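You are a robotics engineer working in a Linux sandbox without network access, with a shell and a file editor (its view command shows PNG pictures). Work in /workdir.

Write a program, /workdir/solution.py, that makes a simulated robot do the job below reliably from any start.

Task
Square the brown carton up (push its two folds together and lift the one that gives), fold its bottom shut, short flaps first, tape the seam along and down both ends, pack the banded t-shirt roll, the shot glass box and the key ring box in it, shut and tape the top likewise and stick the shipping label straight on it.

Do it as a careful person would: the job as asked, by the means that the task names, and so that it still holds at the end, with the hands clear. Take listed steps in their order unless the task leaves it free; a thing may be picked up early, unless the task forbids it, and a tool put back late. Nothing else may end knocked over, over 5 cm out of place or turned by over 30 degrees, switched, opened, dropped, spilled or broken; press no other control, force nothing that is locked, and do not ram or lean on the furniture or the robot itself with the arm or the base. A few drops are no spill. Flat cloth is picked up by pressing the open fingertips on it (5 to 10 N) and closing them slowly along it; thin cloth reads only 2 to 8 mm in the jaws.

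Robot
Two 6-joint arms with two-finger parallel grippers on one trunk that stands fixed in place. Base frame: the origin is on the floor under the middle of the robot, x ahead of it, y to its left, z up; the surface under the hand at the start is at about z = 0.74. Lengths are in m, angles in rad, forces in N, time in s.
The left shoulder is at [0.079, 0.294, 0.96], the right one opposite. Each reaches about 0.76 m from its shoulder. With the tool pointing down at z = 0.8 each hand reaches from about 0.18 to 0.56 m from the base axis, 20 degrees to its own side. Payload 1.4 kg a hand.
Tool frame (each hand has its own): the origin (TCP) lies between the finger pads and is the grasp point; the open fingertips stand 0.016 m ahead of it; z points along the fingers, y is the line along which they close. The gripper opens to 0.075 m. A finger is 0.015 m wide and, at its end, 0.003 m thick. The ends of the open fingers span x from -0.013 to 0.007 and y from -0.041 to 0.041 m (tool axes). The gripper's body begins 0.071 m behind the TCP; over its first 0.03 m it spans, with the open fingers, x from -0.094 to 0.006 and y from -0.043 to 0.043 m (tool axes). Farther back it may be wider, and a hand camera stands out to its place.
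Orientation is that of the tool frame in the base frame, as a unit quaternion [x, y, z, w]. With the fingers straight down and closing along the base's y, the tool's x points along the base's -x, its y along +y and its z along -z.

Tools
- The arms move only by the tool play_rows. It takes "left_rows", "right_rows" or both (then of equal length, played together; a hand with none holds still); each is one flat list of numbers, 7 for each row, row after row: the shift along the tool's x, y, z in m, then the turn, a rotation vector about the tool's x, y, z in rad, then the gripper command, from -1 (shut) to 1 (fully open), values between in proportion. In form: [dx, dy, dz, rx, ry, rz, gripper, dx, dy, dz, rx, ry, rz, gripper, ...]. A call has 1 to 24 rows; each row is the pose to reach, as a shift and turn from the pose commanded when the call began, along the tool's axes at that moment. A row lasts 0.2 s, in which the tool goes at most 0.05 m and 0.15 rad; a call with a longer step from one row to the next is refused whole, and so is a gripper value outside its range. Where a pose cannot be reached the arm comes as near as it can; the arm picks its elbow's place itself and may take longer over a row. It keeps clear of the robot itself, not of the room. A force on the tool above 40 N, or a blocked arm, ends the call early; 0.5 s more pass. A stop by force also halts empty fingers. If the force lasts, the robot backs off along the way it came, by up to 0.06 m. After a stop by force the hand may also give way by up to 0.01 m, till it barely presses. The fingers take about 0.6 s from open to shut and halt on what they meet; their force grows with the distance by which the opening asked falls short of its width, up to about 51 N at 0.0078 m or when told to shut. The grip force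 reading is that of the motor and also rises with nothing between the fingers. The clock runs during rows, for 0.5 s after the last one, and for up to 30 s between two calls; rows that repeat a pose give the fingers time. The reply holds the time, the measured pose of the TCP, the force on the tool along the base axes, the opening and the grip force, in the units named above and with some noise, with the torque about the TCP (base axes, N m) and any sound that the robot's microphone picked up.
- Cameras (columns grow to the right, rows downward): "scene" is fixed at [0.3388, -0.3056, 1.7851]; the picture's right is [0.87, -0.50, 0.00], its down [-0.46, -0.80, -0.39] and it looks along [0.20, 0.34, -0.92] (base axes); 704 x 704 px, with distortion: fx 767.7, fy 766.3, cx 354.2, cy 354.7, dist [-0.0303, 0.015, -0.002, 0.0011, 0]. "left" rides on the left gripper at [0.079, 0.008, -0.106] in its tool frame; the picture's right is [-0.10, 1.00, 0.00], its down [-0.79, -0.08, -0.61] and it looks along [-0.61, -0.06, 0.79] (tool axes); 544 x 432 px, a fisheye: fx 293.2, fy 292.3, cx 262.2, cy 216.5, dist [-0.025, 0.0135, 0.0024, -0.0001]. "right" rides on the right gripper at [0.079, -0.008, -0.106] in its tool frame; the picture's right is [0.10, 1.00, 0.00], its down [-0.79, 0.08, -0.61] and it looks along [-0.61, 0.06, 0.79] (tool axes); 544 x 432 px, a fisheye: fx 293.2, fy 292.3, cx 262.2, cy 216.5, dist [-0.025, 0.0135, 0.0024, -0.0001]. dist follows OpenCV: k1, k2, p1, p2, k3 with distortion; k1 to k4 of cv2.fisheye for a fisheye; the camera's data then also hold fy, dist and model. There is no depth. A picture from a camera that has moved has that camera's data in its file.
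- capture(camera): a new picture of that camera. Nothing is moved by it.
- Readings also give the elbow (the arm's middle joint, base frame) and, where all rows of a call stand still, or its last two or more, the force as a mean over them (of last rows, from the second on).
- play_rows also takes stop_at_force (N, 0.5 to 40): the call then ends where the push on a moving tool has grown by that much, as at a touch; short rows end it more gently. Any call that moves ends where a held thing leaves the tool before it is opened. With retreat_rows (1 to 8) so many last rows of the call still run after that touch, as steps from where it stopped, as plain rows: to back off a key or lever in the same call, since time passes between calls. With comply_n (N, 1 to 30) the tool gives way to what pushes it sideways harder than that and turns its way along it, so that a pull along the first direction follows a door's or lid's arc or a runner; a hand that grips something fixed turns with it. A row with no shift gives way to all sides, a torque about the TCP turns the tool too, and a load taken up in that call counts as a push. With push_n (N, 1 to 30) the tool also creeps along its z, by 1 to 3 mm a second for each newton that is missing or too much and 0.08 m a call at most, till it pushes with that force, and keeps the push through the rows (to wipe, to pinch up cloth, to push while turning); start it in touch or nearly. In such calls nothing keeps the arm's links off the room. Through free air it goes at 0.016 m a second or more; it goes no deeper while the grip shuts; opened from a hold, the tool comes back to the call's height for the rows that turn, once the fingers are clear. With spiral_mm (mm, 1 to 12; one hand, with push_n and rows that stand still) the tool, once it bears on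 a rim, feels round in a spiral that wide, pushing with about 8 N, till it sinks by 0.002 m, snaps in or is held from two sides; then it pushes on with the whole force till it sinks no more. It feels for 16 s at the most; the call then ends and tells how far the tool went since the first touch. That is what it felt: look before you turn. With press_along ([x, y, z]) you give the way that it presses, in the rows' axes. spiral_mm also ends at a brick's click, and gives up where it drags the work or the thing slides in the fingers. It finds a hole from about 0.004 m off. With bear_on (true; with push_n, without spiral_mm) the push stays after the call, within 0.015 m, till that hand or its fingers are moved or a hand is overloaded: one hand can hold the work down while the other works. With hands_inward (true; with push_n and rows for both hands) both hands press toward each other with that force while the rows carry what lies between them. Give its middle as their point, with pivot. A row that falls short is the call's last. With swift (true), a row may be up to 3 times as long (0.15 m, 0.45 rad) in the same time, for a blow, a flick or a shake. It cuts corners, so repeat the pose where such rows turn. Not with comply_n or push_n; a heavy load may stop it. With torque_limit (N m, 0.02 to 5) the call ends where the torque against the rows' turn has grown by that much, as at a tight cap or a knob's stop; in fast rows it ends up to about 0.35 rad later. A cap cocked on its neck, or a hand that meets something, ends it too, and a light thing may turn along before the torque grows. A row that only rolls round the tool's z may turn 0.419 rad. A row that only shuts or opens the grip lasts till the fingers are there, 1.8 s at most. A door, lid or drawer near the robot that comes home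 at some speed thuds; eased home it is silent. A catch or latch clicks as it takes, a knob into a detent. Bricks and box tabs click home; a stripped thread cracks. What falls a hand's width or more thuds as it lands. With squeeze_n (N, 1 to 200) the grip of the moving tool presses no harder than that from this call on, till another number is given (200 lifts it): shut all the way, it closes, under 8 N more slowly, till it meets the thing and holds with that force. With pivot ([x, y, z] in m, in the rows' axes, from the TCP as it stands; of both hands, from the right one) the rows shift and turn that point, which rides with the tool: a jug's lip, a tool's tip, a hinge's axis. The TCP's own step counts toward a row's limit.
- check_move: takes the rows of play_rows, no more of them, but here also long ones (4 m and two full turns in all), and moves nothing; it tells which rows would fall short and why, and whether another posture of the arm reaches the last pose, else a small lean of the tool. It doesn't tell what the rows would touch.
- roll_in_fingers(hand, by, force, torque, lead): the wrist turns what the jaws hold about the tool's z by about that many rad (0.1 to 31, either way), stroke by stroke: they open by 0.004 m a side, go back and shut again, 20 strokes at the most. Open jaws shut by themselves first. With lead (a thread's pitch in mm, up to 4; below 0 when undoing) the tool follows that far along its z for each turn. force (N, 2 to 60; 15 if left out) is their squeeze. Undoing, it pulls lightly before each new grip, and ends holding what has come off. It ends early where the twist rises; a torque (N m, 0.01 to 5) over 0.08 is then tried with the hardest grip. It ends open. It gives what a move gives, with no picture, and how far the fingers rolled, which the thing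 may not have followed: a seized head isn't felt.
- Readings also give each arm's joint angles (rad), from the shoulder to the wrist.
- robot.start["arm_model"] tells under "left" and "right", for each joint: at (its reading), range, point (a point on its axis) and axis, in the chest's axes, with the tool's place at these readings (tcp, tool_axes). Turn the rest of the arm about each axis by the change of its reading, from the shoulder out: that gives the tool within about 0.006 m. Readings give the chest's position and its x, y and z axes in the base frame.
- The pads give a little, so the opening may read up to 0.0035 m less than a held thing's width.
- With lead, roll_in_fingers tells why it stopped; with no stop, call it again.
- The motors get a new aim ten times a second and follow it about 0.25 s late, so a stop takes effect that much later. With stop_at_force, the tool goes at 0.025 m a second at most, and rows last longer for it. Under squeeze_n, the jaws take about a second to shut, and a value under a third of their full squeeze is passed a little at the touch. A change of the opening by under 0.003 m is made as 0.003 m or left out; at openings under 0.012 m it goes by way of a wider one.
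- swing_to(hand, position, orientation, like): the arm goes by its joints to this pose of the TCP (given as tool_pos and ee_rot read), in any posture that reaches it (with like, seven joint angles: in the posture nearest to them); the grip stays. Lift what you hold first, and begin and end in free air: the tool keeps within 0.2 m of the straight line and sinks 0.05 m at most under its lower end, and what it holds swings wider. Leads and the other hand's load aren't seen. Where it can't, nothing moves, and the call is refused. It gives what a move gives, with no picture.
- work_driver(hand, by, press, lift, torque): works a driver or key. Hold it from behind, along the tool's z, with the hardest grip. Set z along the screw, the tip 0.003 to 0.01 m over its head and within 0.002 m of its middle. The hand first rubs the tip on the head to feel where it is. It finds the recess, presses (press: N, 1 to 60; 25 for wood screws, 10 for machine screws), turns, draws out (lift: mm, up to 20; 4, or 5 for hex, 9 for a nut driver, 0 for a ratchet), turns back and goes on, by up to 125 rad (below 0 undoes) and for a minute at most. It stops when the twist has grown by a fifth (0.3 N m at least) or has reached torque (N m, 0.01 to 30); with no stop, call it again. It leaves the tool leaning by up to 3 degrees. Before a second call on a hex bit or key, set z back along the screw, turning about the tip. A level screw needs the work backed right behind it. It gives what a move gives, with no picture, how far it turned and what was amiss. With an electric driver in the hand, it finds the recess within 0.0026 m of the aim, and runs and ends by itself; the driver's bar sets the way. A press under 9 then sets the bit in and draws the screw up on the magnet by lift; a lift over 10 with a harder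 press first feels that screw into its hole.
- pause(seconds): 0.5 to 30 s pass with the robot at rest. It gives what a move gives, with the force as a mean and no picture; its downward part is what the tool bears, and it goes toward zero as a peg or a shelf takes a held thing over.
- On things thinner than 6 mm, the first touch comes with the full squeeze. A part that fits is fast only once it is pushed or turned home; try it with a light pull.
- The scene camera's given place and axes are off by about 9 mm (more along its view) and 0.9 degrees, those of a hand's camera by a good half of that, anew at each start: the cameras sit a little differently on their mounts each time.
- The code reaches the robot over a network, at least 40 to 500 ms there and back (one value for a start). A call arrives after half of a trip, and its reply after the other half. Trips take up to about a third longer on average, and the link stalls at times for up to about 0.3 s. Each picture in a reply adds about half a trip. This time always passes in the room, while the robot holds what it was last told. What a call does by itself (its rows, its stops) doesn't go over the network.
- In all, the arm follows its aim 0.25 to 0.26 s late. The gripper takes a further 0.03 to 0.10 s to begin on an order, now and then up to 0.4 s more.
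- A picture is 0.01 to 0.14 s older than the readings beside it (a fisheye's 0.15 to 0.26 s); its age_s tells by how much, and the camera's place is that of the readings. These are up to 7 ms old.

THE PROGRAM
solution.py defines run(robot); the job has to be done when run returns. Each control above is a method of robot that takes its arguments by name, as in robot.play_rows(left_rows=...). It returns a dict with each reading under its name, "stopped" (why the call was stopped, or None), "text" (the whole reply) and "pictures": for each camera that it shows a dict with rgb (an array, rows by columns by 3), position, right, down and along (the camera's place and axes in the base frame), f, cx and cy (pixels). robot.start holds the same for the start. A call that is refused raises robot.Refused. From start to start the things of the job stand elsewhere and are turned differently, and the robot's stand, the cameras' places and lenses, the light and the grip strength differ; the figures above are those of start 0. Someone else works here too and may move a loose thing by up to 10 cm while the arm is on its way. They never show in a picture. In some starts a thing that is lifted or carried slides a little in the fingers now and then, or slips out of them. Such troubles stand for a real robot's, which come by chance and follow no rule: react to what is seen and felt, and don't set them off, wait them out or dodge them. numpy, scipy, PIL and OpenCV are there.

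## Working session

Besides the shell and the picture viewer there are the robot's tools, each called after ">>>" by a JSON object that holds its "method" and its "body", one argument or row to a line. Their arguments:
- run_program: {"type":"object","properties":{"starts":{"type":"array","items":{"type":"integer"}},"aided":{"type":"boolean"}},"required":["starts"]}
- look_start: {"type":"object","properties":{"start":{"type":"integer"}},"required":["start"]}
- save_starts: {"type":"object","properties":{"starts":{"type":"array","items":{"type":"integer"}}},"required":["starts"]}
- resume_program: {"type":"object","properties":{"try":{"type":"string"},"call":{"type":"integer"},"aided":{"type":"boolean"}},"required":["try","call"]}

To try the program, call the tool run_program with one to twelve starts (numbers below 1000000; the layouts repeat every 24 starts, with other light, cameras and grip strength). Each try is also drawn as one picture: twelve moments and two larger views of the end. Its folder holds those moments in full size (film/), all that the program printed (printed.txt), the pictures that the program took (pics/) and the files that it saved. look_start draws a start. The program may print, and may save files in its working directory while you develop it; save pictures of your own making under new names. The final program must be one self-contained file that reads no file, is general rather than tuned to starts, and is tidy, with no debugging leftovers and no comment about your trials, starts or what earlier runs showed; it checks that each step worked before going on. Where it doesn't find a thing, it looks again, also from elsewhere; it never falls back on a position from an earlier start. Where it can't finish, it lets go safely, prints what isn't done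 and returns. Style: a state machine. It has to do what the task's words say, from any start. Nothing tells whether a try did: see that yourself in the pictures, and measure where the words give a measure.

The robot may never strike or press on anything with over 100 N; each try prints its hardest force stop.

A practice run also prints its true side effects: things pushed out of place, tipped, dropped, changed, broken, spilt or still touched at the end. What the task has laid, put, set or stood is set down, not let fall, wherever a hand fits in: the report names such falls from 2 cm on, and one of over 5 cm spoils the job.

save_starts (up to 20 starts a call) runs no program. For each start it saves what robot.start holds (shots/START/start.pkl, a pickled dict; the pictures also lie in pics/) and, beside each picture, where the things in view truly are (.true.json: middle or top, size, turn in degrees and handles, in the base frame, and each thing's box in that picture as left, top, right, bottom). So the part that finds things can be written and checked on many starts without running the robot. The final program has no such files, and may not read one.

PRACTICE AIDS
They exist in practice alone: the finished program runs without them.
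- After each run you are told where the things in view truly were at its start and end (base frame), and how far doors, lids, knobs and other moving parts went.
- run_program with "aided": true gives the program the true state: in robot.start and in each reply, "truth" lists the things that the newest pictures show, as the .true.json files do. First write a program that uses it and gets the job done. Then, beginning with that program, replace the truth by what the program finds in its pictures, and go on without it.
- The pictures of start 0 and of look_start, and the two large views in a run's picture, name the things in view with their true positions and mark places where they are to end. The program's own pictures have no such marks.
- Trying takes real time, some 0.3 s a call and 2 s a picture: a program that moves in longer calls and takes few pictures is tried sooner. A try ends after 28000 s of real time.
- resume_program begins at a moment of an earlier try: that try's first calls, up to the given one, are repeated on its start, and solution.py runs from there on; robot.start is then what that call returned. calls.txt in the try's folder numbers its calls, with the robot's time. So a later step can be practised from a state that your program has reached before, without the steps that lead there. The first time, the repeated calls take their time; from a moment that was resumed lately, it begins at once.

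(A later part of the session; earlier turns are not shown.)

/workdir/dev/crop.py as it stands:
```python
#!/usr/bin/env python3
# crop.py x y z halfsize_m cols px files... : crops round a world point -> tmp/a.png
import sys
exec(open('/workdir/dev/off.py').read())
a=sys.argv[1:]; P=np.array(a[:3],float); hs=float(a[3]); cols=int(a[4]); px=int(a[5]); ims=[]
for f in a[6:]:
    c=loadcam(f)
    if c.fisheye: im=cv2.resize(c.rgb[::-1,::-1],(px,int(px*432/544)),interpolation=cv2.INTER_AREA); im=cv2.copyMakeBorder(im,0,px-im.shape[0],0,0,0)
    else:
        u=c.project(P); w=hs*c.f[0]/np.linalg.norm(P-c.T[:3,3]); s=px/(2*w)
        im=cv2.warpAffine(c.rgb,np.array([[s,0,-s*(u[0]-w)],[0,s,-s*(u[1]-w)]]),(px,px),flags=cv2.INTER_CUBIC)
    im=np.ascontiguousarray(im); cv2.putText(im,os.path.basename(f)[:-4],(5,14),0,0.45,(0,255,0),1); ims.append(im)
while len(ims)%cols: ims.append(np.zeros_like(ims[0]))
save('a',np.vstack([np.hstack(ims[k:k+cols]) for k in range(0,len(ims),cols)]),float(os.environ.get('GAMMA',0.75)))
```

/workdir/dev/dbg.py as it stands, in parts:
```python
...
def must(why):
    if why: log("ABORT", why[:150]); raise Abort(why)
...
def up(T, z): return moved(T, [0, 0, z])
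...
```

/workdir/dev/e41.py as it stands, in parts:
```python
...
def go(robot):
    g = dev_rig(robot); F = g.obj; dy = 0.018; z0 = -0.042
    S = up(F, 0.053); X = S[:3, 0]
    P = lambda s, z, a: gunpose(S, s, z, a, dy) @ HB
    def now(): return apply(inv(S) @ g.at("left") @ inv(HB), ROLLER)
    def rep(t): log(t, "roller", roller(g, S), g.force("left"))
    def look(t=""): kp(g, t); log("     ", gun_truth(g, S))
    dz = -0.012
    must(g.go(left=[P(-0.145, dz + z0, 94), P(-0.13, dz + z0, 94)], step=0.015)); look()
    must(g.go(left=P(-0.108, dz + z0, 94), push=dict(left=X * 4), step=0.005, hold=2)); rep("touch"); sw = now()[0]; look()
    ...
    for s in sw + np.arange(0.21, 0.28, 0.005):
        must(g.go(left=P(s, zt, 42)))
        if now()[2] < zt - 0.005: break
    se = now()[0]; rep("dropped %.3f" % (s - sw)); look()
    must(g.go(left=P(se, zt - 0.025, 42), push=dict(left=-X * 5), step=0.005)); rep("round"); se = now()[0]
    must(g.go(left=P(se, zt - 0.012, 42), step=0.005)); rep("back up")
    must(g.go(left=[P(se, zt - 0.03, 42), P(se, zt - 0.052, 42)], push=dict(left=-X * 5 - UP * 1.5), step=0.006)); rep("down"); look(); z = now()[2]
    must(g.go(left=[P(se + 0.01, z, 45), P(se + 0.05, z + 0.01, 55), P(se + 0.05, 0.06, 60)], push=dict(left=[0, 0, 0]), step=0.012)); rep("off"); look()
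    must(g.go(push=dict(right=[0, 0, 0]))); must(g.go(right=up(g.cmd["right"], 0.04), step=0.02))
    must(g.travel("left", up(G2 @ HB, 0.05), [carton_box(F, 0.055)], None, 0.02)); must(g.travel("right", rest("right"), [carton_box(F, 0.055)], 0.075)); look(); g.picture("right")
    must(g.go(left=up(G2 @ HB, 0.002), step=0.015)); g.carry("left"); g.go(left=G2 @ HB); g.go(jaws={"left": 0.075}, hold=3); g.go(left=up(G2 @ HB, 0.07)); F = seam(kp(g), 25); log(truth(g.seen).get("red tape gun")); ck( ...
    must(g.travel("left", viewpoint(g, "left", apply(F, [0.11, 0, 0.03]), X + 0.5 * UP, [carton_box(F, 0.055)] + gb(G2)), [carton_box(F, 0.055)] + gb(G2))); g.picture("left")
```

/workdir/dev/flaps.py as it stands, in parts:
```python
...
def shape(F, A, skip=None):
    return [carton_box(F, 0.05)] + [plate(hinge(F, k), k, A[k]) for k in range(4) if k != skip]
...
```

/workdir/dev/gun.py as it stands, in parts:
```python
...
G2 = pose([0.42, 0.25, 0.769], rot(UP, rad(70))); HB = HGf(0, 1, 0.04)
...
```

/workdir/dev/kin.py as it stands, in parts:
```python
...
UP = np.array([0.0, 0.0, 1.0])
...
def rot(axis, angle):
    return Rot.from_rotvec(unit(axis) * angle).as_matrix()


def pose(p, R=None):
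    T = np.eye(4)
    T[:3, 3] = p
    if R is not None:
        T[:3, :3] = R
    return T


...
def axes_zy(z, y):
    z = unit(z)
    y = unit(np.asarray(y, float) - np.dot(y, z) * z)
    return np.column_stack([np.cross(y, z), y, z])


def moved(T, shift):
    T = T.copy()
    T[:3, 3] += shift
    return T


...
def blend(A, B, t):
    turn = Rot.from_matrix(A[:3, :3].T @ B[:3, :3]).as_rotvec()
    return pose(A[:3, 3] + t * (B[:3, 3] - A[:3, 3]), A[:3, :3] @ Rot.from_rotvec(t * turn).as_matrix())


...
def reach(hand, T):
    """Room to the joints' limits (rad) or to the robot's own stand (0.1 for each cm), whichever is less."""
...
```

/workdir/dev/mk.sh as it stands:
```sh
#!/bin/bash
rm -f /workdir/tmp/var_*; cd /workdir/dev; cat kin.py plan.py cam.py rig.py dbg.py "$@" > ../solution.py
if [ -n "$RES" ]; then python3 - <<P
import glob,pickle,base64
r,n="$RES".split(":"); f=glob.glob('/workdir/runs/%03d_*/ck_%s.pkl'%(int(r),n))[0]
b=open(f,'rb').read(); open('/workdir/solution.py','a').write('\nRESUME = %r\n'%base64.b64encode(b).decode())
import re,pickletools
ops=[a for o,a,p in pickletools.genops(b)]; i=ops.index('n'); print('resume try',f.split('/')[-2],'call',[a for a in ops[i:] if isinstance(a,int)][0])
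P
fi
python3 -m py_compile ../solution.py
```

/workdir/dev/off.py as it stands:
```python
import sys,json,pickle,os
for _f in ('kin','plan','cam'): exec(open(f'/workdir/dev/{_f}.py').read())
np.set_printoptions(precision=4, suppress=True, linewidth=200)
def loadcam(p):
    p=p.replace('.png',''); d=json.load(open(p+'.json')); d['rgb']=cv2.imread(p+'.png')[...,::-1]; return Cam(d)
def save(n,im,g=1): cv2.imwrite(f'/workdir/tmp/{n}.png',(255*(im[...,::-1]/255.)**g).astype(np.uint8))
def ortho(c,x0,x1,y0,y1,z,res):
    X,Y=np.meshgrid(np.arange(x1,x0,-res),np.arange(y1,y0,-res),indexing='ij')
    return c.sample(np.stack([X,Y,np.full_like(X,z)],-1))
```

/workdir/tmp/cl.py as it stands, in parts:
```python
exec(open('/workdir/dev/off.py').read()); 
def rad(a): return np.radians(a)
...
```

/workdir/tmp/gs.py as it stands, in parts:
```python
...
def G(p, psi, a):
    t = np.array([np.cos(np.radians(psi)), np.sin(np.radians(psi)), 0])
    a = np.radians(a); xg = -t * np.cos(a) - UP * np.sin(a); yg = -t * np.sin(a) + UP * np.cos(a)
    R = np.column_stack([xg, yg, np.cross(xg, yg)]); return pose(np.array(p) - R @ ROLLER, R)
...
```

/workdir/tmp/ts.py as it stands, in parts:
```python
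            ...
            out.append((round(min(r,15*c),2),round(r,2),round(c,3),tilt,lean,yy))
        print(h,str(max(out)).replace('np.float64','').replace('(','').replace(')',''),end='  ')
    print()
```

View /workdir/tmp/a.png

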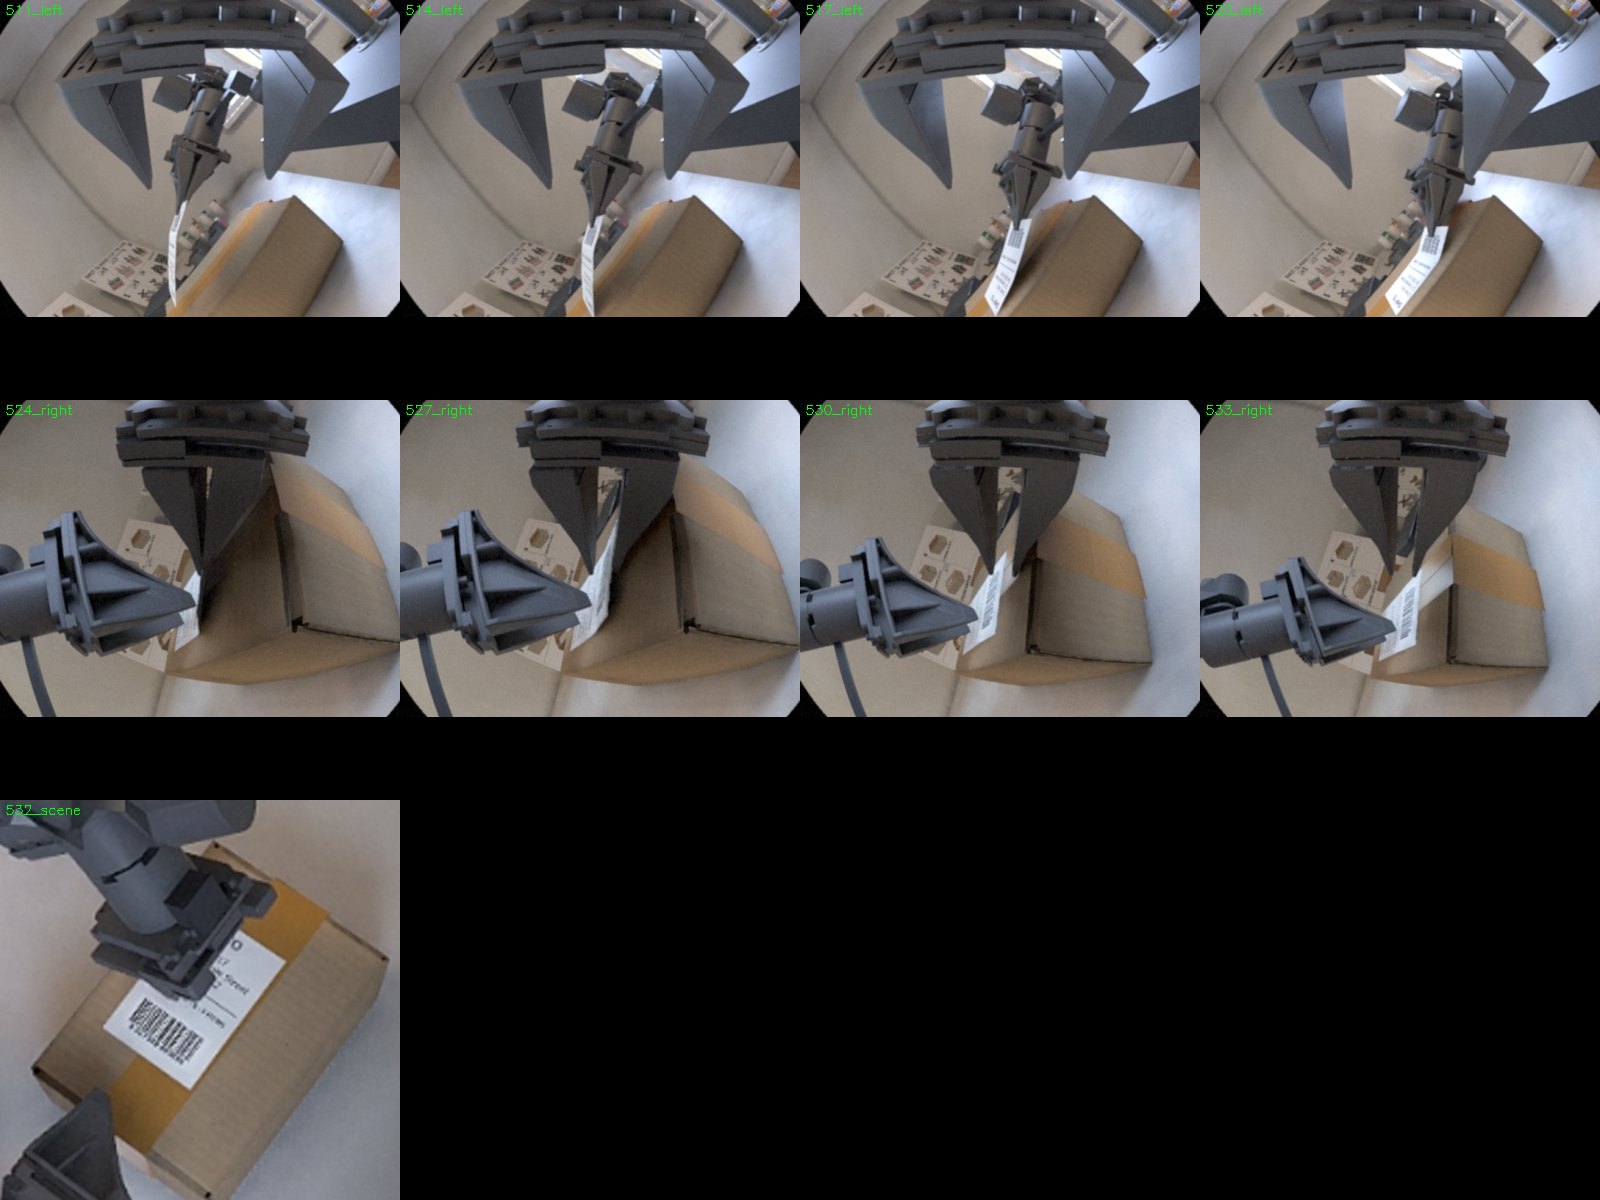

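```bash
cd /workdir
cat > tmp/m.py <<'E'
exec(open('/workdir/dev/off.py').read())
ims=[]
for k in range(24):
    c=loadcam(f'/workdir/shots/{k}/pics/000_scene'); im=np.ascontiguousarray(ortho(c,0.12,0.86,-0.62,0.72,0.75,0.0033))
    cv2.putText(im,f"{k} {c.T[0,3]:.2f} {c.T[1,3]:.2f} {c.T[2,3]:.2f}",(3,14),0,0.45,(0,255,0),1); ims.append(im)
save('a',np.vstack([np.hstack(ims[k:k+4]) for k in range(0,24,4)]),0.8)
E
python3 tmp/m.py; for r in 032 033 036 041 044 048; do echo $r; grep -o 'leftwall=[0-9]*\|backwall=[0-9]*' runs/${r}_*/log.txt | tr '\n' ' ' | sed 's/wall=//g' | cut -c1-400; echo; done; cat dev/e25.py | tail -22; tail -14 dev/e26.py
```

```text
032
back96 left84 back96 left84 back96 left84 back99 left81 back108 left72 back108 left72 back107 left73 back106 left74 

033
back96 left84 back96 left84 back97 left83 back97 left83 back98 left82 back98 left82 back98 left82 back136 left44 back162 left18 back168 left12 back142 left38 

036
back96 left84 back96 left84 back93 left87 back93 left87 back93 left87 back93 left87 back93 left87 

041
back92 left88 back93 left87 back93 left87 back93 left87 back93 left87 back93 left87 back93 left87 back93 left87 back93 left87 back93 left87 back92 left88 back93 left87 back92 left88 back93 left87 back93 left87 back93 left87 back93 left87 back93 left87 back93 

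044
back97 left83 back96 left84 back96 left84 back96 left84 back94 left86 back93 left87 back94 left86 back93 left87 back90 left90 back92 left88 back93 left87 back92 left88 back93 left87 back93 left87 back93 left87 back93 left87 

048
back93 back93 left87 back93 left87 back93 left87 back93 left87 back93 left87 

def turn(g, F, S):
    def grip(y, lean, s, x, up=0): return pose([x, y, 0.105 + up], axes_zy([np.sin(rad(lean)), 0, -np.cos(rad(lean))], [0, s, 0]))
    h = "right"
    p = choose(h, lambda *p: [F @ grip(*p, 0.05), F @ grip(*p), S @ grip(*p), S @ grip(*p, 0.05)], itertools.product((0.077, -0.077), (0, 15, 30), (1, -1), (-0.06, -0.03, 0, 0.03)))
    must(g.travel(h, F @ grip(*p, 0.05), [carton_box(F)], 0.05, 0.015)); g.go(**{h: F @ grip(*p)}); g.go(jaws={h: 0}, hold=4)
    g.go(**{h: [blend(F, S, t) @ grip(*p, 0.004) for t in (0.25, 0.5, 0.75, 1)]}, turn=0.08, step=0.02); g.go(jaws={h: 0.04}, hold=3); g.go(**{h: S @ grip(*p, 0.05)})
    F = seam(kp(g, "turned", want=S), 25); ck(g, "turned", F); return F
def long_push(g, F):
    def push(h, a, r=0.052):
        s = SIDE[h]; a = rad(a)
        R = axes_zx([0.3 if s > 0 else 0.5, -s * 0.9, -1], [0, s, 0] if s > 0 else heading(235))
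        return F @ tip([0, s * (0.0767 - r * np.sin(a) + 0.014 * np.cos(a)), 0.051 + r * np.cos(a) + 0.004 * np.sin(a)], R)
    Q = lambda a: {h: push(h, a) for h in HANDS}
    for h in HANDS[::-1]: must(g.travel(h, moved(Q(-20)[h], F[:3, 1] * SIDE[h] * 0.01), [carton_box(F)], 0.0, 0.015))
    for a0, a1 in ((-15, 40), (45, 90), (95, 115)):
        must(g.go(**both([Q(a) for a in range(a0, a1 + 1, 5)]))); s1(g, a1); K = kp(g)
    g.go(**both([Q(a) for a in range(110, 9, -10)])); F = seam(kp(g, "off"), 25); ck(g, "long", F); return F
def run(robot):
    g = dev_rig(robot); F = seam(g.obj, 90)
    F = short_flaps(g, F)
    F = turn(g, F, pose([0.40, 0.0, 0.866], rot(UP, rad(25))))
    F = long_push(g, F)
    for a0, a1 in ((10, 60), (65, 90), (95, 110)):
        must(g.go(**both([Q(a) for a in range(a0, a1 + 1, 5)]))); s1(g, a1); K = kp(g)
    g.go(**both([Q(a) for a in range(100, 19, -10)])); A[1] = A[3] = 50; return seam(kp(g, "off"), 25)
def run(robot):
    g = dev_rig(robot); F = seam(g.obj, 90); A = [0, 0, 0, 0]
    F = crease(g, "left", F, 0, A, 50, pose([0.36, 0.0, 0.866], rot(UP, rad(74))))
    F = crease(g, "left", F, 2, A, 50)
    ck(g, "creased", F); need(g, "left bottom flap", 18); need(g, "right bottom flap", 18)
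    F = tuck(g, F, A); ck(g, "short", F); need(g, "left bottom flap", 80); need(g, "right bottom flap", 80)
    must(g.travel("left", rest("left"), shape(F, A), None, 0.015))
    F = crease(g, "right", F, 3, A, 50, pose([0.40, 0.0, 0.866], rot(UP, rad(25)))); ck(g, "turned", F)
    F = crease(g, "right", F, 1, A, 48); ck(g, "creased2", F)
    must(g.travel("right", rest("right"), shape(F, A), None, 0.015))
    F = long_push(g, F, A); ck(g, "long", F)
```

View /workdir/tmp/a.png

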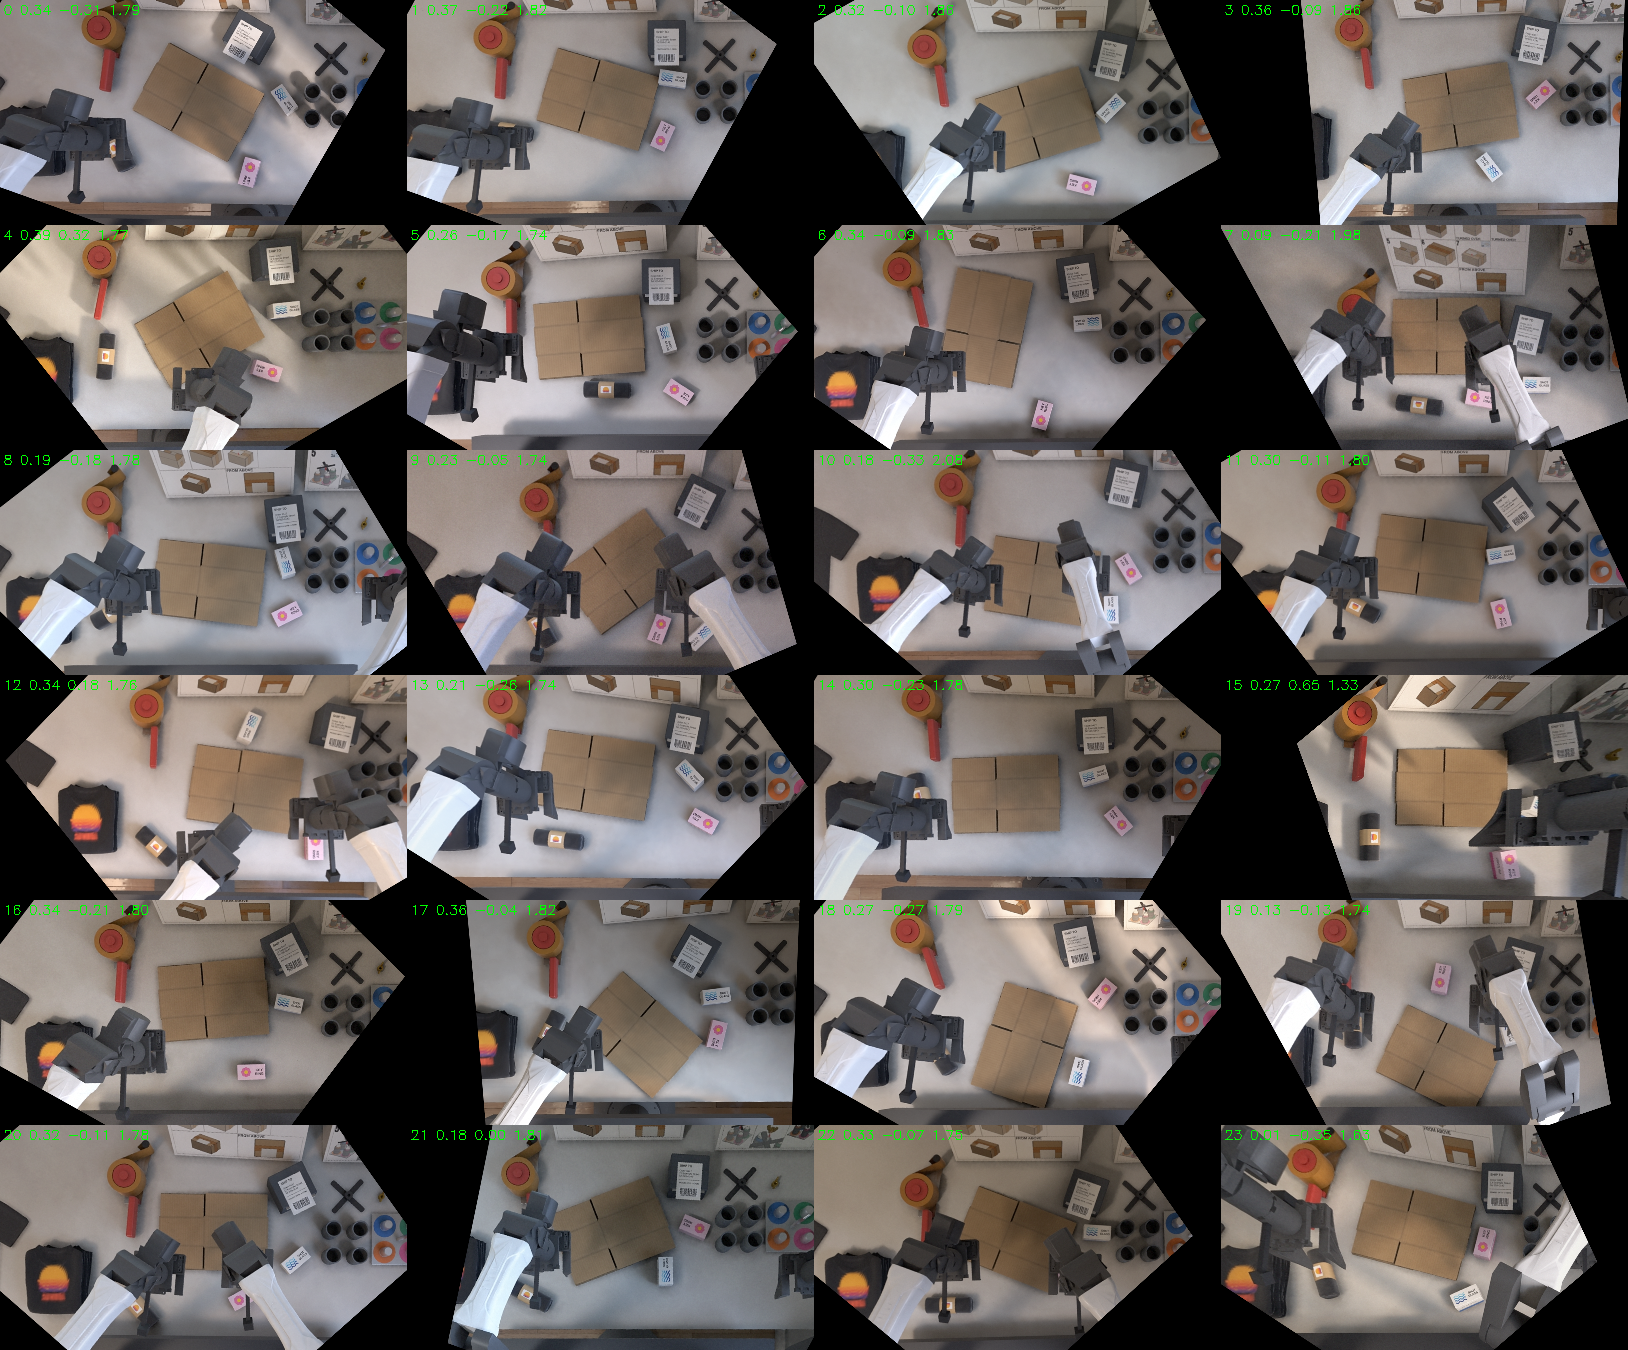

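>>> {"method": "save_starts", "body": {
  "starts": [39,47,31,28,36,63,71,34]
}}

```text
shots/39: start.pkl, pics/000_scene.true.json, pics/000_right.true.json, pics/000_left.true.json
shots/47: start.pkl, pics/000_scene.true.json, pics/000_right.true.json, pics/000_left.true.json
shots/31: start.pkl, pics/000_scene.true.json, pics/000_right.true.json, pics/000_left.true.json
shots/28: start.pkl, pics/000_scene.true.json, pics/000_right.true.json, pics/000_left.true.json
shots/36: start.pkl, pics/000_scene.true.json, pics/000_right.true.json, pics/000_left.true.json
shots/63: start.pkl, pics/000_scene.true.json, pics/000_right.true.json, pics/000_left.true.json
shots/71: start.pkl, pics/000_scene.true.json, pics/000_right.true.json, pics/000_left.true.json
shots/34: start.pkl, pics/000_scene.true.json, pics/000_right.true.json, pics/000_left.true.json
```

```bash
cd /workdir && cat > tmp/m.py <<'E'
exec(open('/workdir/dev/off.py').read())
for k in (15,39,63,23,47,71,7,31,4,28,12,36,10,34):
    c=loadcam(f'/workdir/shots/{k}/pics/000_scene'); d=pickle.load(open(f'/workdir/shots/{k}/start.pkl','rb'))
    print(k,c.T[:3,3],c.T[:3,2],c.f,c.rgb.shape[:2],d['left_tool_pos'],d['right_tool_pos'],d['chest position'] if 'chest position' in d else '')
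print(d.keys())
E
python3 tmp/m.py
```

```text
15 [0.2724 0.647  1.3337] [ 0.26   -0.7403 -0.62  ] [741.9 740.5] (704, 704) [0.3107, 0.1119, 0.9578] [0.3415, -0.1985, 0.9544] [0.0, -0.0001, 0.96]
39 [0.3362 0.1442 1.7545] [ 0.151  -0.1665 -0.9744] [697.1 695.9] (704, 704) [0.2585, 0.0784, 1.0155] [0.2444, -0.4849, 1.0018] [0.0001, 0.0001, 0.9601]
63 [ 0.2472 -0.2424  1.7646] [ 0.2404  0.1995 -0.95  ] [736.1 734.8] (704, 704) [0.3209, 0.0901, 0.9547] [0.2445, -0.4846, 1.0119] [-0.0001, -0.0001, 0.96]
23 [ 0.0144 -0.3545  1.6296] [ 0.464   0.3976 -0.7916] [749.2 747.8] (704, 704) [0.2968, 0.1538, 0.9956] [0.2825, -0.435, 0.9524] [-0.0, -0.0, 0.9599]
47 [0.3283 0.2643 1.7802] [ 0.1556 -0.1739 -0.9724] [699.6 698.3] (704, 704) [0.2903, 0.1659, 1.0051] [0.2823, -0.4336, 0.9961] [0.0, -0.0, 0.96]
71 [ 0.2894 -0.0143  1.8394] [ 0.1113 -0.0321 -0.9933] [555.6 554.6] (704, 704) [0.3454, 0.2416, 0.9541] [0.3543, -0.4845, 0.954] [-0.0, -0.0, 0.96]
7 [ 0.0908 -0.2068  1.981 ] [ 0.3217  0.1225 -0.9389] [906.5 904.9] (704, 704) [0.3083, 0.1295, 0.9751] [0.2841, -0.1755, 1.0092] [0.0001, -0.0, 0.9601]
31 [ 0.2529 -0.1227  1.6687] [ 0.2755  0.0731 -0.9585] [844.4 842.9] (704, 704) [0.2586, 0.0928, 1.016] [0.3043, -0.1363, 1.0013] [-0.0001, -0.0002, 0.96]
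4 [0.3883 0.3167 1.7695] [ 0.17   -0.2171 -0.9612] [683.9 682.7] (704, 704) [0.3041, 0.1384, 0.9922] [0.2749, -0.4486, 0.9886] [0.0001, 0.0001, 0.96]
28 [ 0.3765 -0.1476  1.819 ] [ 0.156   0.2062 -0.966 ] [706.7 705.5] (704, 704) [0.3057, 0.1351, 1.0133] [0.2741, -0.4478, 0.9536] [-0.0, -0.0001, 0.96]
12 [0.3396 0.177  1.7635] [ 0.1563 -0.1965 -0.968 ] [641.  639.8] (704, 704) [0.2603, 0.0776, 0.9837] [0.3403, -0.1998, 0.9545] [-0.0, 0.0, 0.9598]
36 [ 0.3535 -0.2699  1.7802] [ 0.1483  0.1947 -0.9696] [672.8 671.6] (704, 704) [0.322, 0.0836, 0.9556] [0.3206, -0.2301, 0.9551] [0.0001, 0.0, 0.9603]
10 [ 0.1757 -0.3286  2.0754] [ 0.2663  0.2329 -0.9353] [887.  885.4] (704, 704) [0.3221, 0.085, 0.9556] [0.3435, -0.1956, 0.9546] [0.0001, 0.0, 0.9601]
34 [ 0.35   -0.4049  1.7528] [ 0.1283  0.3502 -0.9278] [602.5 601.4] (704, 704) [0.3198, 0.093, 0.9555] [0.2484, -0.478, 1.0159] [0.0002, 0.0001, 0.96]
dict_keys(['stopped', 'text', 'time', 'left_tool_pos', 'left_ee_rot', 'left_force', 'left_ft_torque', 'left_finger_gap', 'left_grasp_force', 'left_joint angles', 'left_elbow', 'right_tool_pos', 'right_ee_rot', 'right_force', 'right_ft_torque', 'right_finger_gap', 'right_grasp_force', 'right_joint angles', 'right_elbow', 'chest position', 'chest axes', 'pictures', 'arm_model'])
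```

```bash
cd /workdir && python3 - <<'E'
s=open('dev/e41.py').read()
s=s.replace('dy = 0.018','dy = 0.002')
s=s[:s.index('    must(g.go(push=dict(right=[0, 0, 0]))); must(g.go(right=up(g.cmd["right"], 0.04)')]
open('dev/e44.py','w').write(s)
E
RES=61:pre dev/mk.sh gun.py flaps.py steps.py e44.py
```

```text
resume try 061_start14 call 363
```

>>> {"method": "resume_program", "body": {
  "try": "061_start14",
  "call": 363,
  "aided": true
}}

```text
start 14: the program ran to its end; ended at 766 s after 33 calls; force stops 0; side effects: carton back top is still touched; tape gun is still touched; picture: runs/067_start14/film.png
truly, at the start (base frame, m): banded t-shirt roll middle [0.453, 0.375, 0.76], turned 15.0 degrees; brown carton inside top [0.418, 0.173, 0.818], turned -88.0 degrees; shot glass box middle [0.525, -0.192, 0.762], turned -73.0 degrees; key ring box middle [0.381, -0.274, 0.753], turned 40.0 degrees; shipping label middle [0.641, -0.197, 0.815], turned -86.0 degrees; brown carton left bottom flap middle [0.377, 0.202, 0.748], turned to 0.0 degrees (shut 90.0, open 0.0); brown carton front bottom flap middle [0.374, 0.172, 0.742], turned to 0.0 degrees (shut 90.0, open 0.0); brown carton left wall middle [0.462, 0.205, 0.748], turned to 2.0 degrees (shut 90.0, open 0.0); silicone wrap middle [0.472, -0.398, 0.772], turned -90.0 degrees; silicone wrap middle [0.472, -0.315, 0.772], turned -90.0 degrees; brown carton back bottom flap middle [0.38, 0.022, 0.751], turned to 0.0 degrees (shut 90.0, open 0.0); brown carton left top flap middle [0.547, 0.208, 0.748], turned to 0.0 degrees (shut 90.0, open 0.0); brown carton front top flap middle [0.552, 0.178, 0.742], turned to 0.0 degrees (shut 90.0, open 0.0); brown carton right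 bottom flap middle [0.385, -0.008, 0.744], turned to -0.0 degrees (shut 90.0, open 0.0); brown carton back wall middle [0.468, 0.025, 0.751], turned to 178.0 degrees (shut 90.0, open 0.0); silicone wrap middle [0.555, -0.398, 0.772], turned -90.0 degrees
truly, at the end (base frame, m): brown carton middle [0.379, 0.08, 0.792], turned 22.0 degrees; shipping label middle [0.641, -0.197, 0.815], turned -86.0 degrees; brown carton left top flap middle [0.345, -0.017, 0.839], turned to 90.0 degrees (shut 90.0, open 0.0); brown carton back top flap middle [0.424, -0.026, 0.843], turned to 90.3 degrees (shut 90.0, open 0.0); red tape gun middle [0.587, 0.079, 1.046], turned -150.0 degrees; brown carton left wall middle [0.31, -0.031, 0.792], turned to 89.5 degrees (shut 90.0, open 0.0); brown carton front top flap middle [0.39, 0.052, 0.866], turned to 53.1 degrees (shut 90.0, open 0.0); brown carton back wall middle [0.438, -0.062, 0.792], turned to 90.5 degrees (shut 90.0, open 0.0); brown carton right top flap middle [0.472, 0.035, 0.839], turned to 90.0 degrees (shut 90.0, open 0.0); brown carton right wall middle [0.507, 0.05, 0.792], turned to 89.5 degrees (shut 90.0, open 0.0); silicone wrap middle [0.472, -0.315, 0.772], turned -90.0 degrees; silicone wrap middle [0.555, -0.315, 0.772], turned -90.0 degrees; label feeder middle [0.667, -0.195, 0.777], turned -86.0 degrees; leaflet middle [0.883, 0.017, 0.879], turned -92.0 degrees; silicone wrap middle [0.472, -0.398, 0.772], turned -90.0 degrees; silicone wrap middle [0.555, -0.398, 0.772], turned -90.0 degrees
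truly, parts that move: brown carton left bottom flap turns from 90 (shut) to 0 (open) degrees: 0 at the start, 0 to 0 on the way, 0 at the end; brown carton front bottom flap turns from 90 (shut) to 0 (open) degrees: 0 at the start, 0 to 0 on the way, 0 at the end; brown carton left wall turns from 90 (shut) to 0 (open) degrees: 2 at the start, 2 to 89.5 on the way, 89.5 at the end; brown carton back bottom flap turns from 90 (shut) to 0 (open) degrees: 0 at the start, 0 to 0 on the way, 0 at the end; brown carton left top flap turns from 90 (shut) to 0 (open) degrees: 0 at the start, 0 to 90 on the way, 90 at the end; brown carton front top flap turns from 90 (shut) to 0 (open) degrees: 0 at the start, 0 to 90.3 on the way, 53.1 at the end; brown carton right bottom flap turns from 90 (shut) to 0 (open) degrees: -0 at the start, -0 to -0 on the way, -0 at the end; brown carton back wall turns from 90 (shut) to 0 (open) degrees: 178 at the start, 90.5 to 178 on the way, 90.5 at the end
```

```bash
cd /workdir && dev/show | sed 's/[a-z]*wall=90//g;s/[a-z]*B=90//g;s/| c.*//' | cut -c1-170;  R=$(dev/last); P=$R/pics; python3 dev/crop.py 0.41 0.01 0.9 0.22 3 520 $(ls $P/*scene.png | tail -10 | sed -n '1p;2p;5p;7p;8p;10p')
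```

```text
/workdir/runs/067_start14/
 #365 t=715 backT=89  frontT=90 leftT=90  rightT=90  
      true roller [-137.  -13.  -49.] a 96 handle [-194.    1.  180.]
touch roller (array([-108.,    5.,  -59.]), 95) [-3.9 -2.3 -6.5]
 #367 t=718 backT=89  frontT=90 leftT=90  rightT=90  
      true roller [-121.  -16.  -49.] a 95 handle [-176.    2.  181.]
wall roller (array([-106.,   -1.,  -24.]), 95) [-3.5 -3.  -4.8]
 #369 t=720 backT=89  frontT=90 leftT=90  rightT=90  
      true roller [-120.  -22.  -15.] a 95 handle [-175.    1.  215.]
edge roller (array([-73.,   2.,   0.]), 97) [-1.7  0.6  3.1]
 #371 t=724 backT=90  frontT=90 leftT=90 rightT=90  
      true roller [-82. -23.  13.] a 98 handle [-149.    0.  240.]
top roller (array([-57.,   1.,   0.]), 97) [-1.5 -1.6  1.9]
 #373 t=726 backT=90  frontT=90 rightT=90  
      true roller [-69. -22.  12.] a 98 handle [-135.    1.  239.]
aside
 #377 t=732 backT=90  frontT=87 leftT=90  rightT=90  
      true roller [-67. -23.  13.] a 99 handle [-135.    1.  239.]
50 roller (array([57.,  0.,  8.]), 50) [-8.5 -0.7  2.7]
 #380 t=741 backT=90  frontT=53 leftT=90  rightT=90  
      true roller [ 48. -20.  13.] a 53 handle [163.  -3. 219.]
hold l [0.556 0.068 1.024] e[-1 -1  3] F[-3  0  2] | r [ 0.359 -0.045  0.86 ] e[ -3 -19  -2] F[ 2 -3 20] 
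45 roller (array([93.,  4., 10.]), 41) [-4.6  0.6  1.5]
dropped 0.235 roller (array([134.,   6.,  -8.]), 44) [-1.9  0.5 -1.7]
 #390 t=754 backT=90  frontT=53 leftT=90  rightT=90  
      true roller [127. -12. -10.] a 48 handle [261.  -1. 185.]
   >> heard: rip
round roller (array([126.,   5., -13.]), 42) [ 0.   0.9 -3.3]
back up roller (array([125.,   4.,  -7.]), 42) [ 7.9  1.6 -4.4]
   >> heard: rip
down roller (array([125.,   5., -44.]), 42) [ 3.6  2.2 -2.8]
 #394 t=761 backT=90  frontT=53 leftT=90  rightT=90  
      true roller [121. -12. -45.] a 46 handle [260.  -0. 146.]
   >> heard: snap
off roller (array([175.,   4.,  52.]), 59) [-4.2  0.4 -5.8]
 #396 t=765 backT=90  frontT=53 leftT=90  rightT=90  
      true roller [172. -13.  53.] a 63 handle [249.   1. 276.]
396 765.8 s capture
```

View /workdir/tmp/a.png

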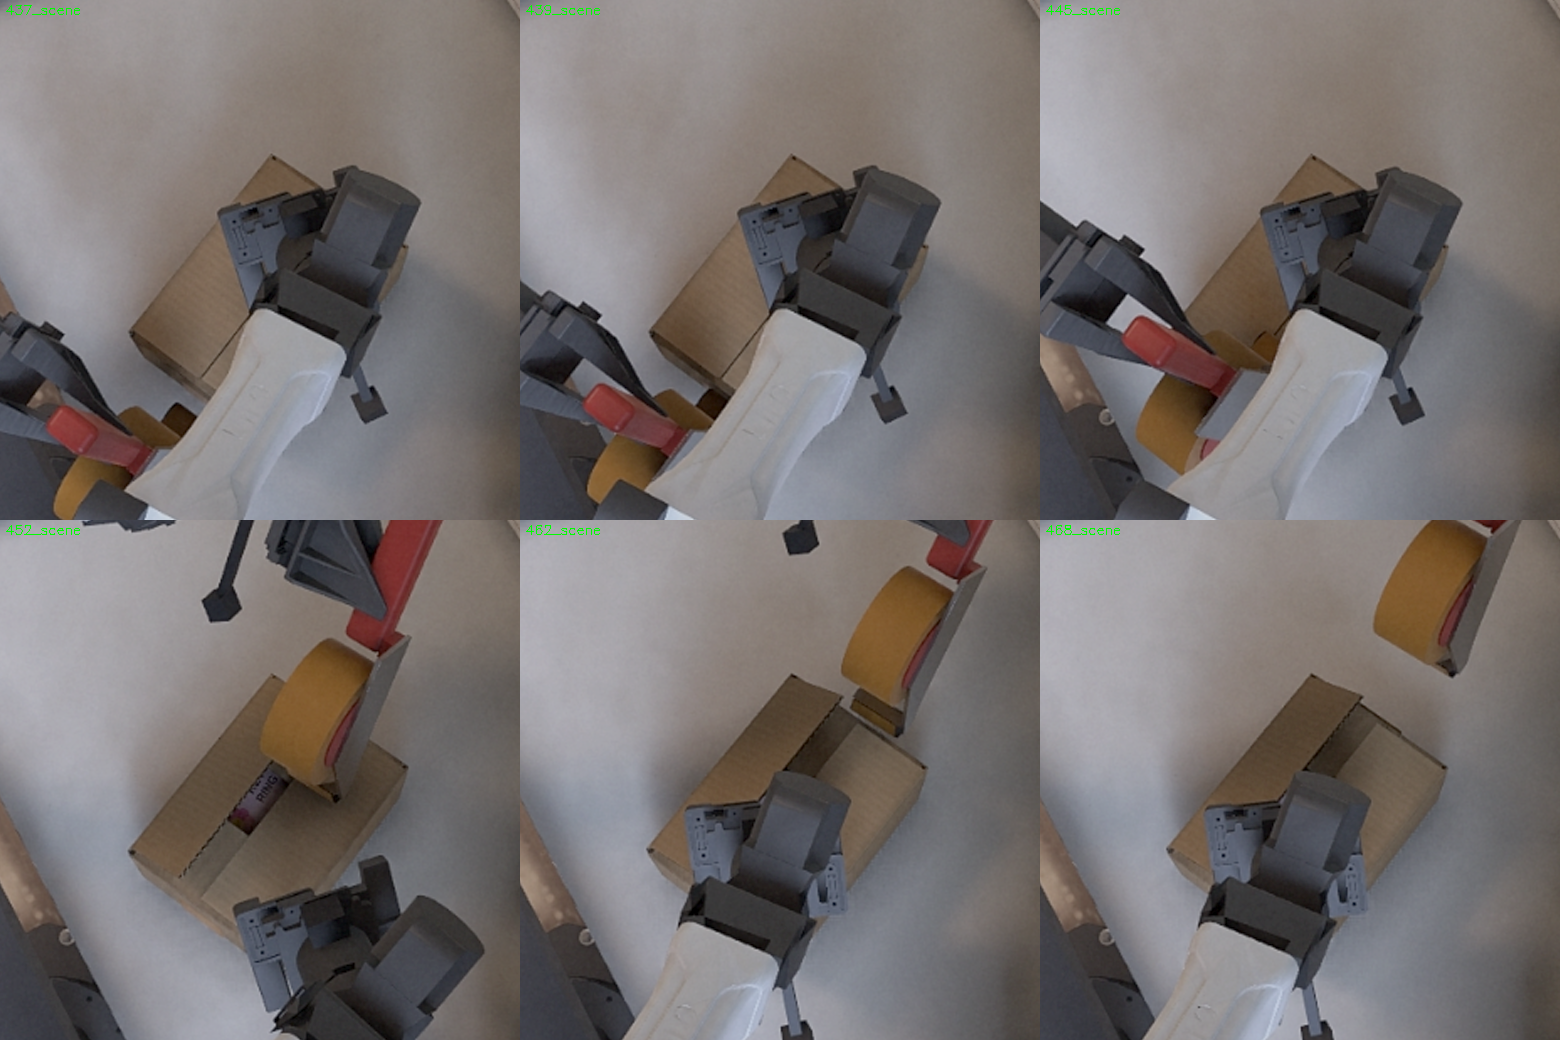

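```bash
cd /workdir
cat > tmp/su.py <<'E'
exec(open('/workdir/dev/off.py').read())
import itertools
rad=np.radians
def lying(x,y,yaw=0): # K: x seam (+y base), z toward the end facing robot
    return pose([x,y,0.818],rot(UP,rad(yaw))@np.column_stack([[0,1,0],[0,0,1],[1,0,0]])@np.diag([1,-1,-1]))
K=lying(0.41,0.115); print(K, np.linalg.det(K[:3,:3]))
def grip(s,lean,mis,flip):
    R=rot([1,0,0],rad(mis))@axes_zy([np.sin(rad(lean)),0,-np.cos(rad(lean))],[0,flip,0])
    return pose([s,-0.0767,0.051+0.05],R)
for (x,y) in ((0.41,0.115),(0.42,0.09),(0.44,0.09),(0.48,0.02)):
  K=lying(x,y); res=[]
  for h,s,lean,mis,flip,psi in itertools.product(('left','right'),(-0.05,-0.025,0,0.025,0.05),range(-50,51,10),(0,-8,-16),(1,-1),(65,90)):
    E=pose([0.38,0.02,0.866],rot(UP,rad(psi))); G=grip(s,lean,mis,flip)
    P=[K@G@pose([0,0,-0.05]),K@G,moved(K@G,[0,0,0.06]),moved(blend(K,E,0.5)@G,[0,0,0.07]),moved(E@G,[0,0,0.04]),E@G,moved(E@G,[0,0,0.05])]
    r=[reach(h,T) for T in P]; res.append((round(min(r),2),int(np.argmin(r)),h,s,lean,mis,flip,psi))
  res.sort(reverse=True); print(x,y)
  for h in ('left','right'):
    for m in (0,-8,-16): print('  ',[r for r in res if r[2]==h and r[5]==m][:2])
E
python3 tmp/su.py | sed 's/np.float64//g'
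```

```text
[[ 0.     0.    -1.     0.41 ]
 [ 1.     0.     0.     0.115]
 [ 0.    -1.     0.     0.818]
 [ 0.     0.     0.     1.   ]] 1.0
0.41 0.115
   [((-0.58), 6, 'left', 0.05, 10, 0, -1, 90), ((-0.61), 6, 'left', 0.05, 10, 0, -1, 65)]
   [((-0.52), 2, 'left', 0.05, 40, -8, 1, 65), ((-0.62), 3, 'left', 0.025, 40, -8, 1, 65)]
   [((-0.68), 2, 'left', 0.05, 40, -16, 1, 65), ((-0.71), 2, 'left', 0.025, 40, -16, 1, 65)]
   [((-0.14), 0, 'right', 0.05, 30, 0, -1, 90), ((-0.16), 4, 'right', 0.05, 40, 0, -1, 90)]
   [((-0.34), 0, 'right', 0.05, 50, -8, -1, 90), ((-0.36), 0, 'right', 0.05, 40, -8, -1, 90)]
   [((-0.48), 0, 'right', 0.05, 50, -16, -1, 90), ((-0.5), 4, 'right', 0.05, 50, -16, -1, 65)]
0.42 0.09
   [((-0.5), 6, 'left', -0.05, -20, 0, -1, 90), ((-0.55), 6, 'left', 0.025, 0, 0, -1, 90)]
   [((-0.6), 2, 'left', 0.05, 40, -8, 1, 65), ((-0.65), 3, 'left', 0.025, 40, -8, 1, 65)]
   [((-0.77), 2, 'left', 0.05, 40, -16, 1, 65), ((-0.8), 2, 'left', 0.025, 40, -16, 1, 65)]
   [((-0.16), 3, 'right', 0.05, 20, 0, -1, 90), ((-0.16), 0, 'right', 0.05, 50, 0, 1, 90)]
   [((-0.35), 0, 'right', 0.05, 50, -8, 1, 90), ((-0.35), 0, 'right', 0.05, 50, -8, 1, 65)]
   [((-0.5), 0, 'right', 0.05, 50, -16, 1, 90), ((-0.5), 0, 'right', 0.05, 50, -16, 1, 65)]
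0.44 0.09
   [((-0.5), 6, 'left', -0.05, -20, 0, -1, 90), ((-0.53), 0, 'left', -0.05, 0, 0, 1, 90)]
   [((-0.7), 2, 'left', 0.05, 40, -8, 1, 65), ((-0.72), 2, 'left', 0.025, 40, -8, 1, 65)]
   [((-0.82), 6, 'left', 0.05, 50, -16, 1, 90), ((-0.83), 6, 'left', 0.025, 50, -16, 1, 90)]
   [((-0.13), 0, 'right', 0.05, 50, 0, 1, 90), ((-0.13), 0, 'right', 0.05, 50, 0, 1, 65)]
   [((-0.31), 0, 'right', 0.05, 50, -8, 1, 90), ((-0.31), 0, 'right', 0.05, 50, -8, 1, 65)]
   [((-0.46), 0, 'right', 0.05, 40, -16, 1, 90), ((-0.46), 0, 'right', 0.05, 40, -16, 1, 65)]
0.48 0.02
   [((-0.27), 0, 'left', -0.05, -30, 0, -1, 90), ((-0.3), 0, 'left', -0.05, -10, 0, 1, 90)]
   [((-0.45), 0, 'left', -0.05, -10, -8, -1, 65), ((-0.48), 0, 'left', -0.05, -20, -8, -1, 90)]
   [((-0.71), 0, 'left', -0.05, -50, -16, 1, 90), ((-0.71), 0, 'left', -0.05, -50, -16, 1, 65)]
   [((-0.13), 0, 'right', 0.05, 30, 0, 1, 65), ((-0.18), 0, 'right', 0, 20, 0, 1, 65)]
   [((-0.35), 0, 'right', 0.05, 20, -8, 1, 65), ((-0.4), 0, 'right', 0.05, 30, -8, 1, 90)]
   [((-0.6), 0, 'right', 0.05, 50, -16, -1, 90), ((-0.6), 0, 'right', 0.05, 50, -16, -1, 65)]
```

```bash
cd /workdir && python3 - <<'E'
s=open('tmp/su.py').read()
s=s.replace('(0,-8,-16)','(12,17,24)').replace("moved(blend(K,E,0.5)@G,[0,0,0.07]),moved(E@G,[0,0,0.04]),E@G,moved(E@G,[0,0,0.05])","moved(blend(K,E,0.5)@G2,[0,0,0.06]),moved(E@G2,[0,0,0.03]),E@G2,E@G2@pose([0,0,-0.04])").replace("G=grip(s,lean,mis,flip)","G=grip(s,lean,mis,flip); G2=grip(s,lean,5,flip)").replace('[:2])','[:1])').replace('(65,90)','(65,)').replace('0.38,0.02,0.866','0.36,0.02,0.866')
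open('tmp/su.py','w').write(s)
E
python3 tmp/su.py | sed 's/np.float64//g' | tail -n +5
```

```text
0.41 0.115
   [((-0.38), 6, 'left', -0.025, -10, 12, 1, 65)]
   [((-0.24), 1, 'left', 0, -50, 17, 1, 65)]
   [((-0.07), 0, 'left', -0.05, -50, 24, 1, 65)]
   [((0.13), 0, 'right', 0.05, 50, 12, 1, 65)]
   [((0.25), 1, 'right', 0.05, 50, 17, 1, 65)]
   [((0.32), 0, 'right', 0.05, 50, 24, 1, 65)]
0.42 0.09
   [((-0.27), 6, 'left', -0.05, -40, 12, -1, 65)]
   [((-0.25), 0, 'left', -0.05, -40, 17, 1, 65)]
   [((0.0), 0, 'left', -0.05, -50, 24, 1, 65)]
   [((0.15), 0, 'right', 0.05, 50, 12, 1, 65)]
   [((0.27), 0, 'right', 0.05, 50, 17, 1, 65)]
   [((0.39), 0, 'right', 0.05, 50, 24, 1, 65)]
0.44 0.09
   [((-0.27), 6, 'left', -0.05, -40, 12, -1, 65)]
   [((-0.14), 0, 'left', -0.05, -40, 17, 1, 65)]
   [((0.01), 6, 'left', -0.05, -50, 24, 1, 65)]
   [((0.2), 0, 'right', 0.05, 50, 12, 1, 65)]
   [((0.33), 0, 'right', 0.05, 50, 17, 1, 65)]
   [((0.51), 0, 'right', 0.05, 50, 24, 1, 65)]
0.48 0.02
   [((-0.08), 0, 'left', -0.05, -50, 12, 1, 65)]
   [((0.01), 6, 'left', -0.05, -50, 17, 1, 65)]
   [((0.01), 6, 'left', -0.05, -50, 24, 1, 65)]
   [((0.28), 0, 'right', 0.025, 30, 12, 1, 65)]
   [((0.41), 0, 'right', 0, 30, 17, 1, 65)]
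   [((0.52), 0, 'right', 0.05, 40, 24, 1, 65)]
```

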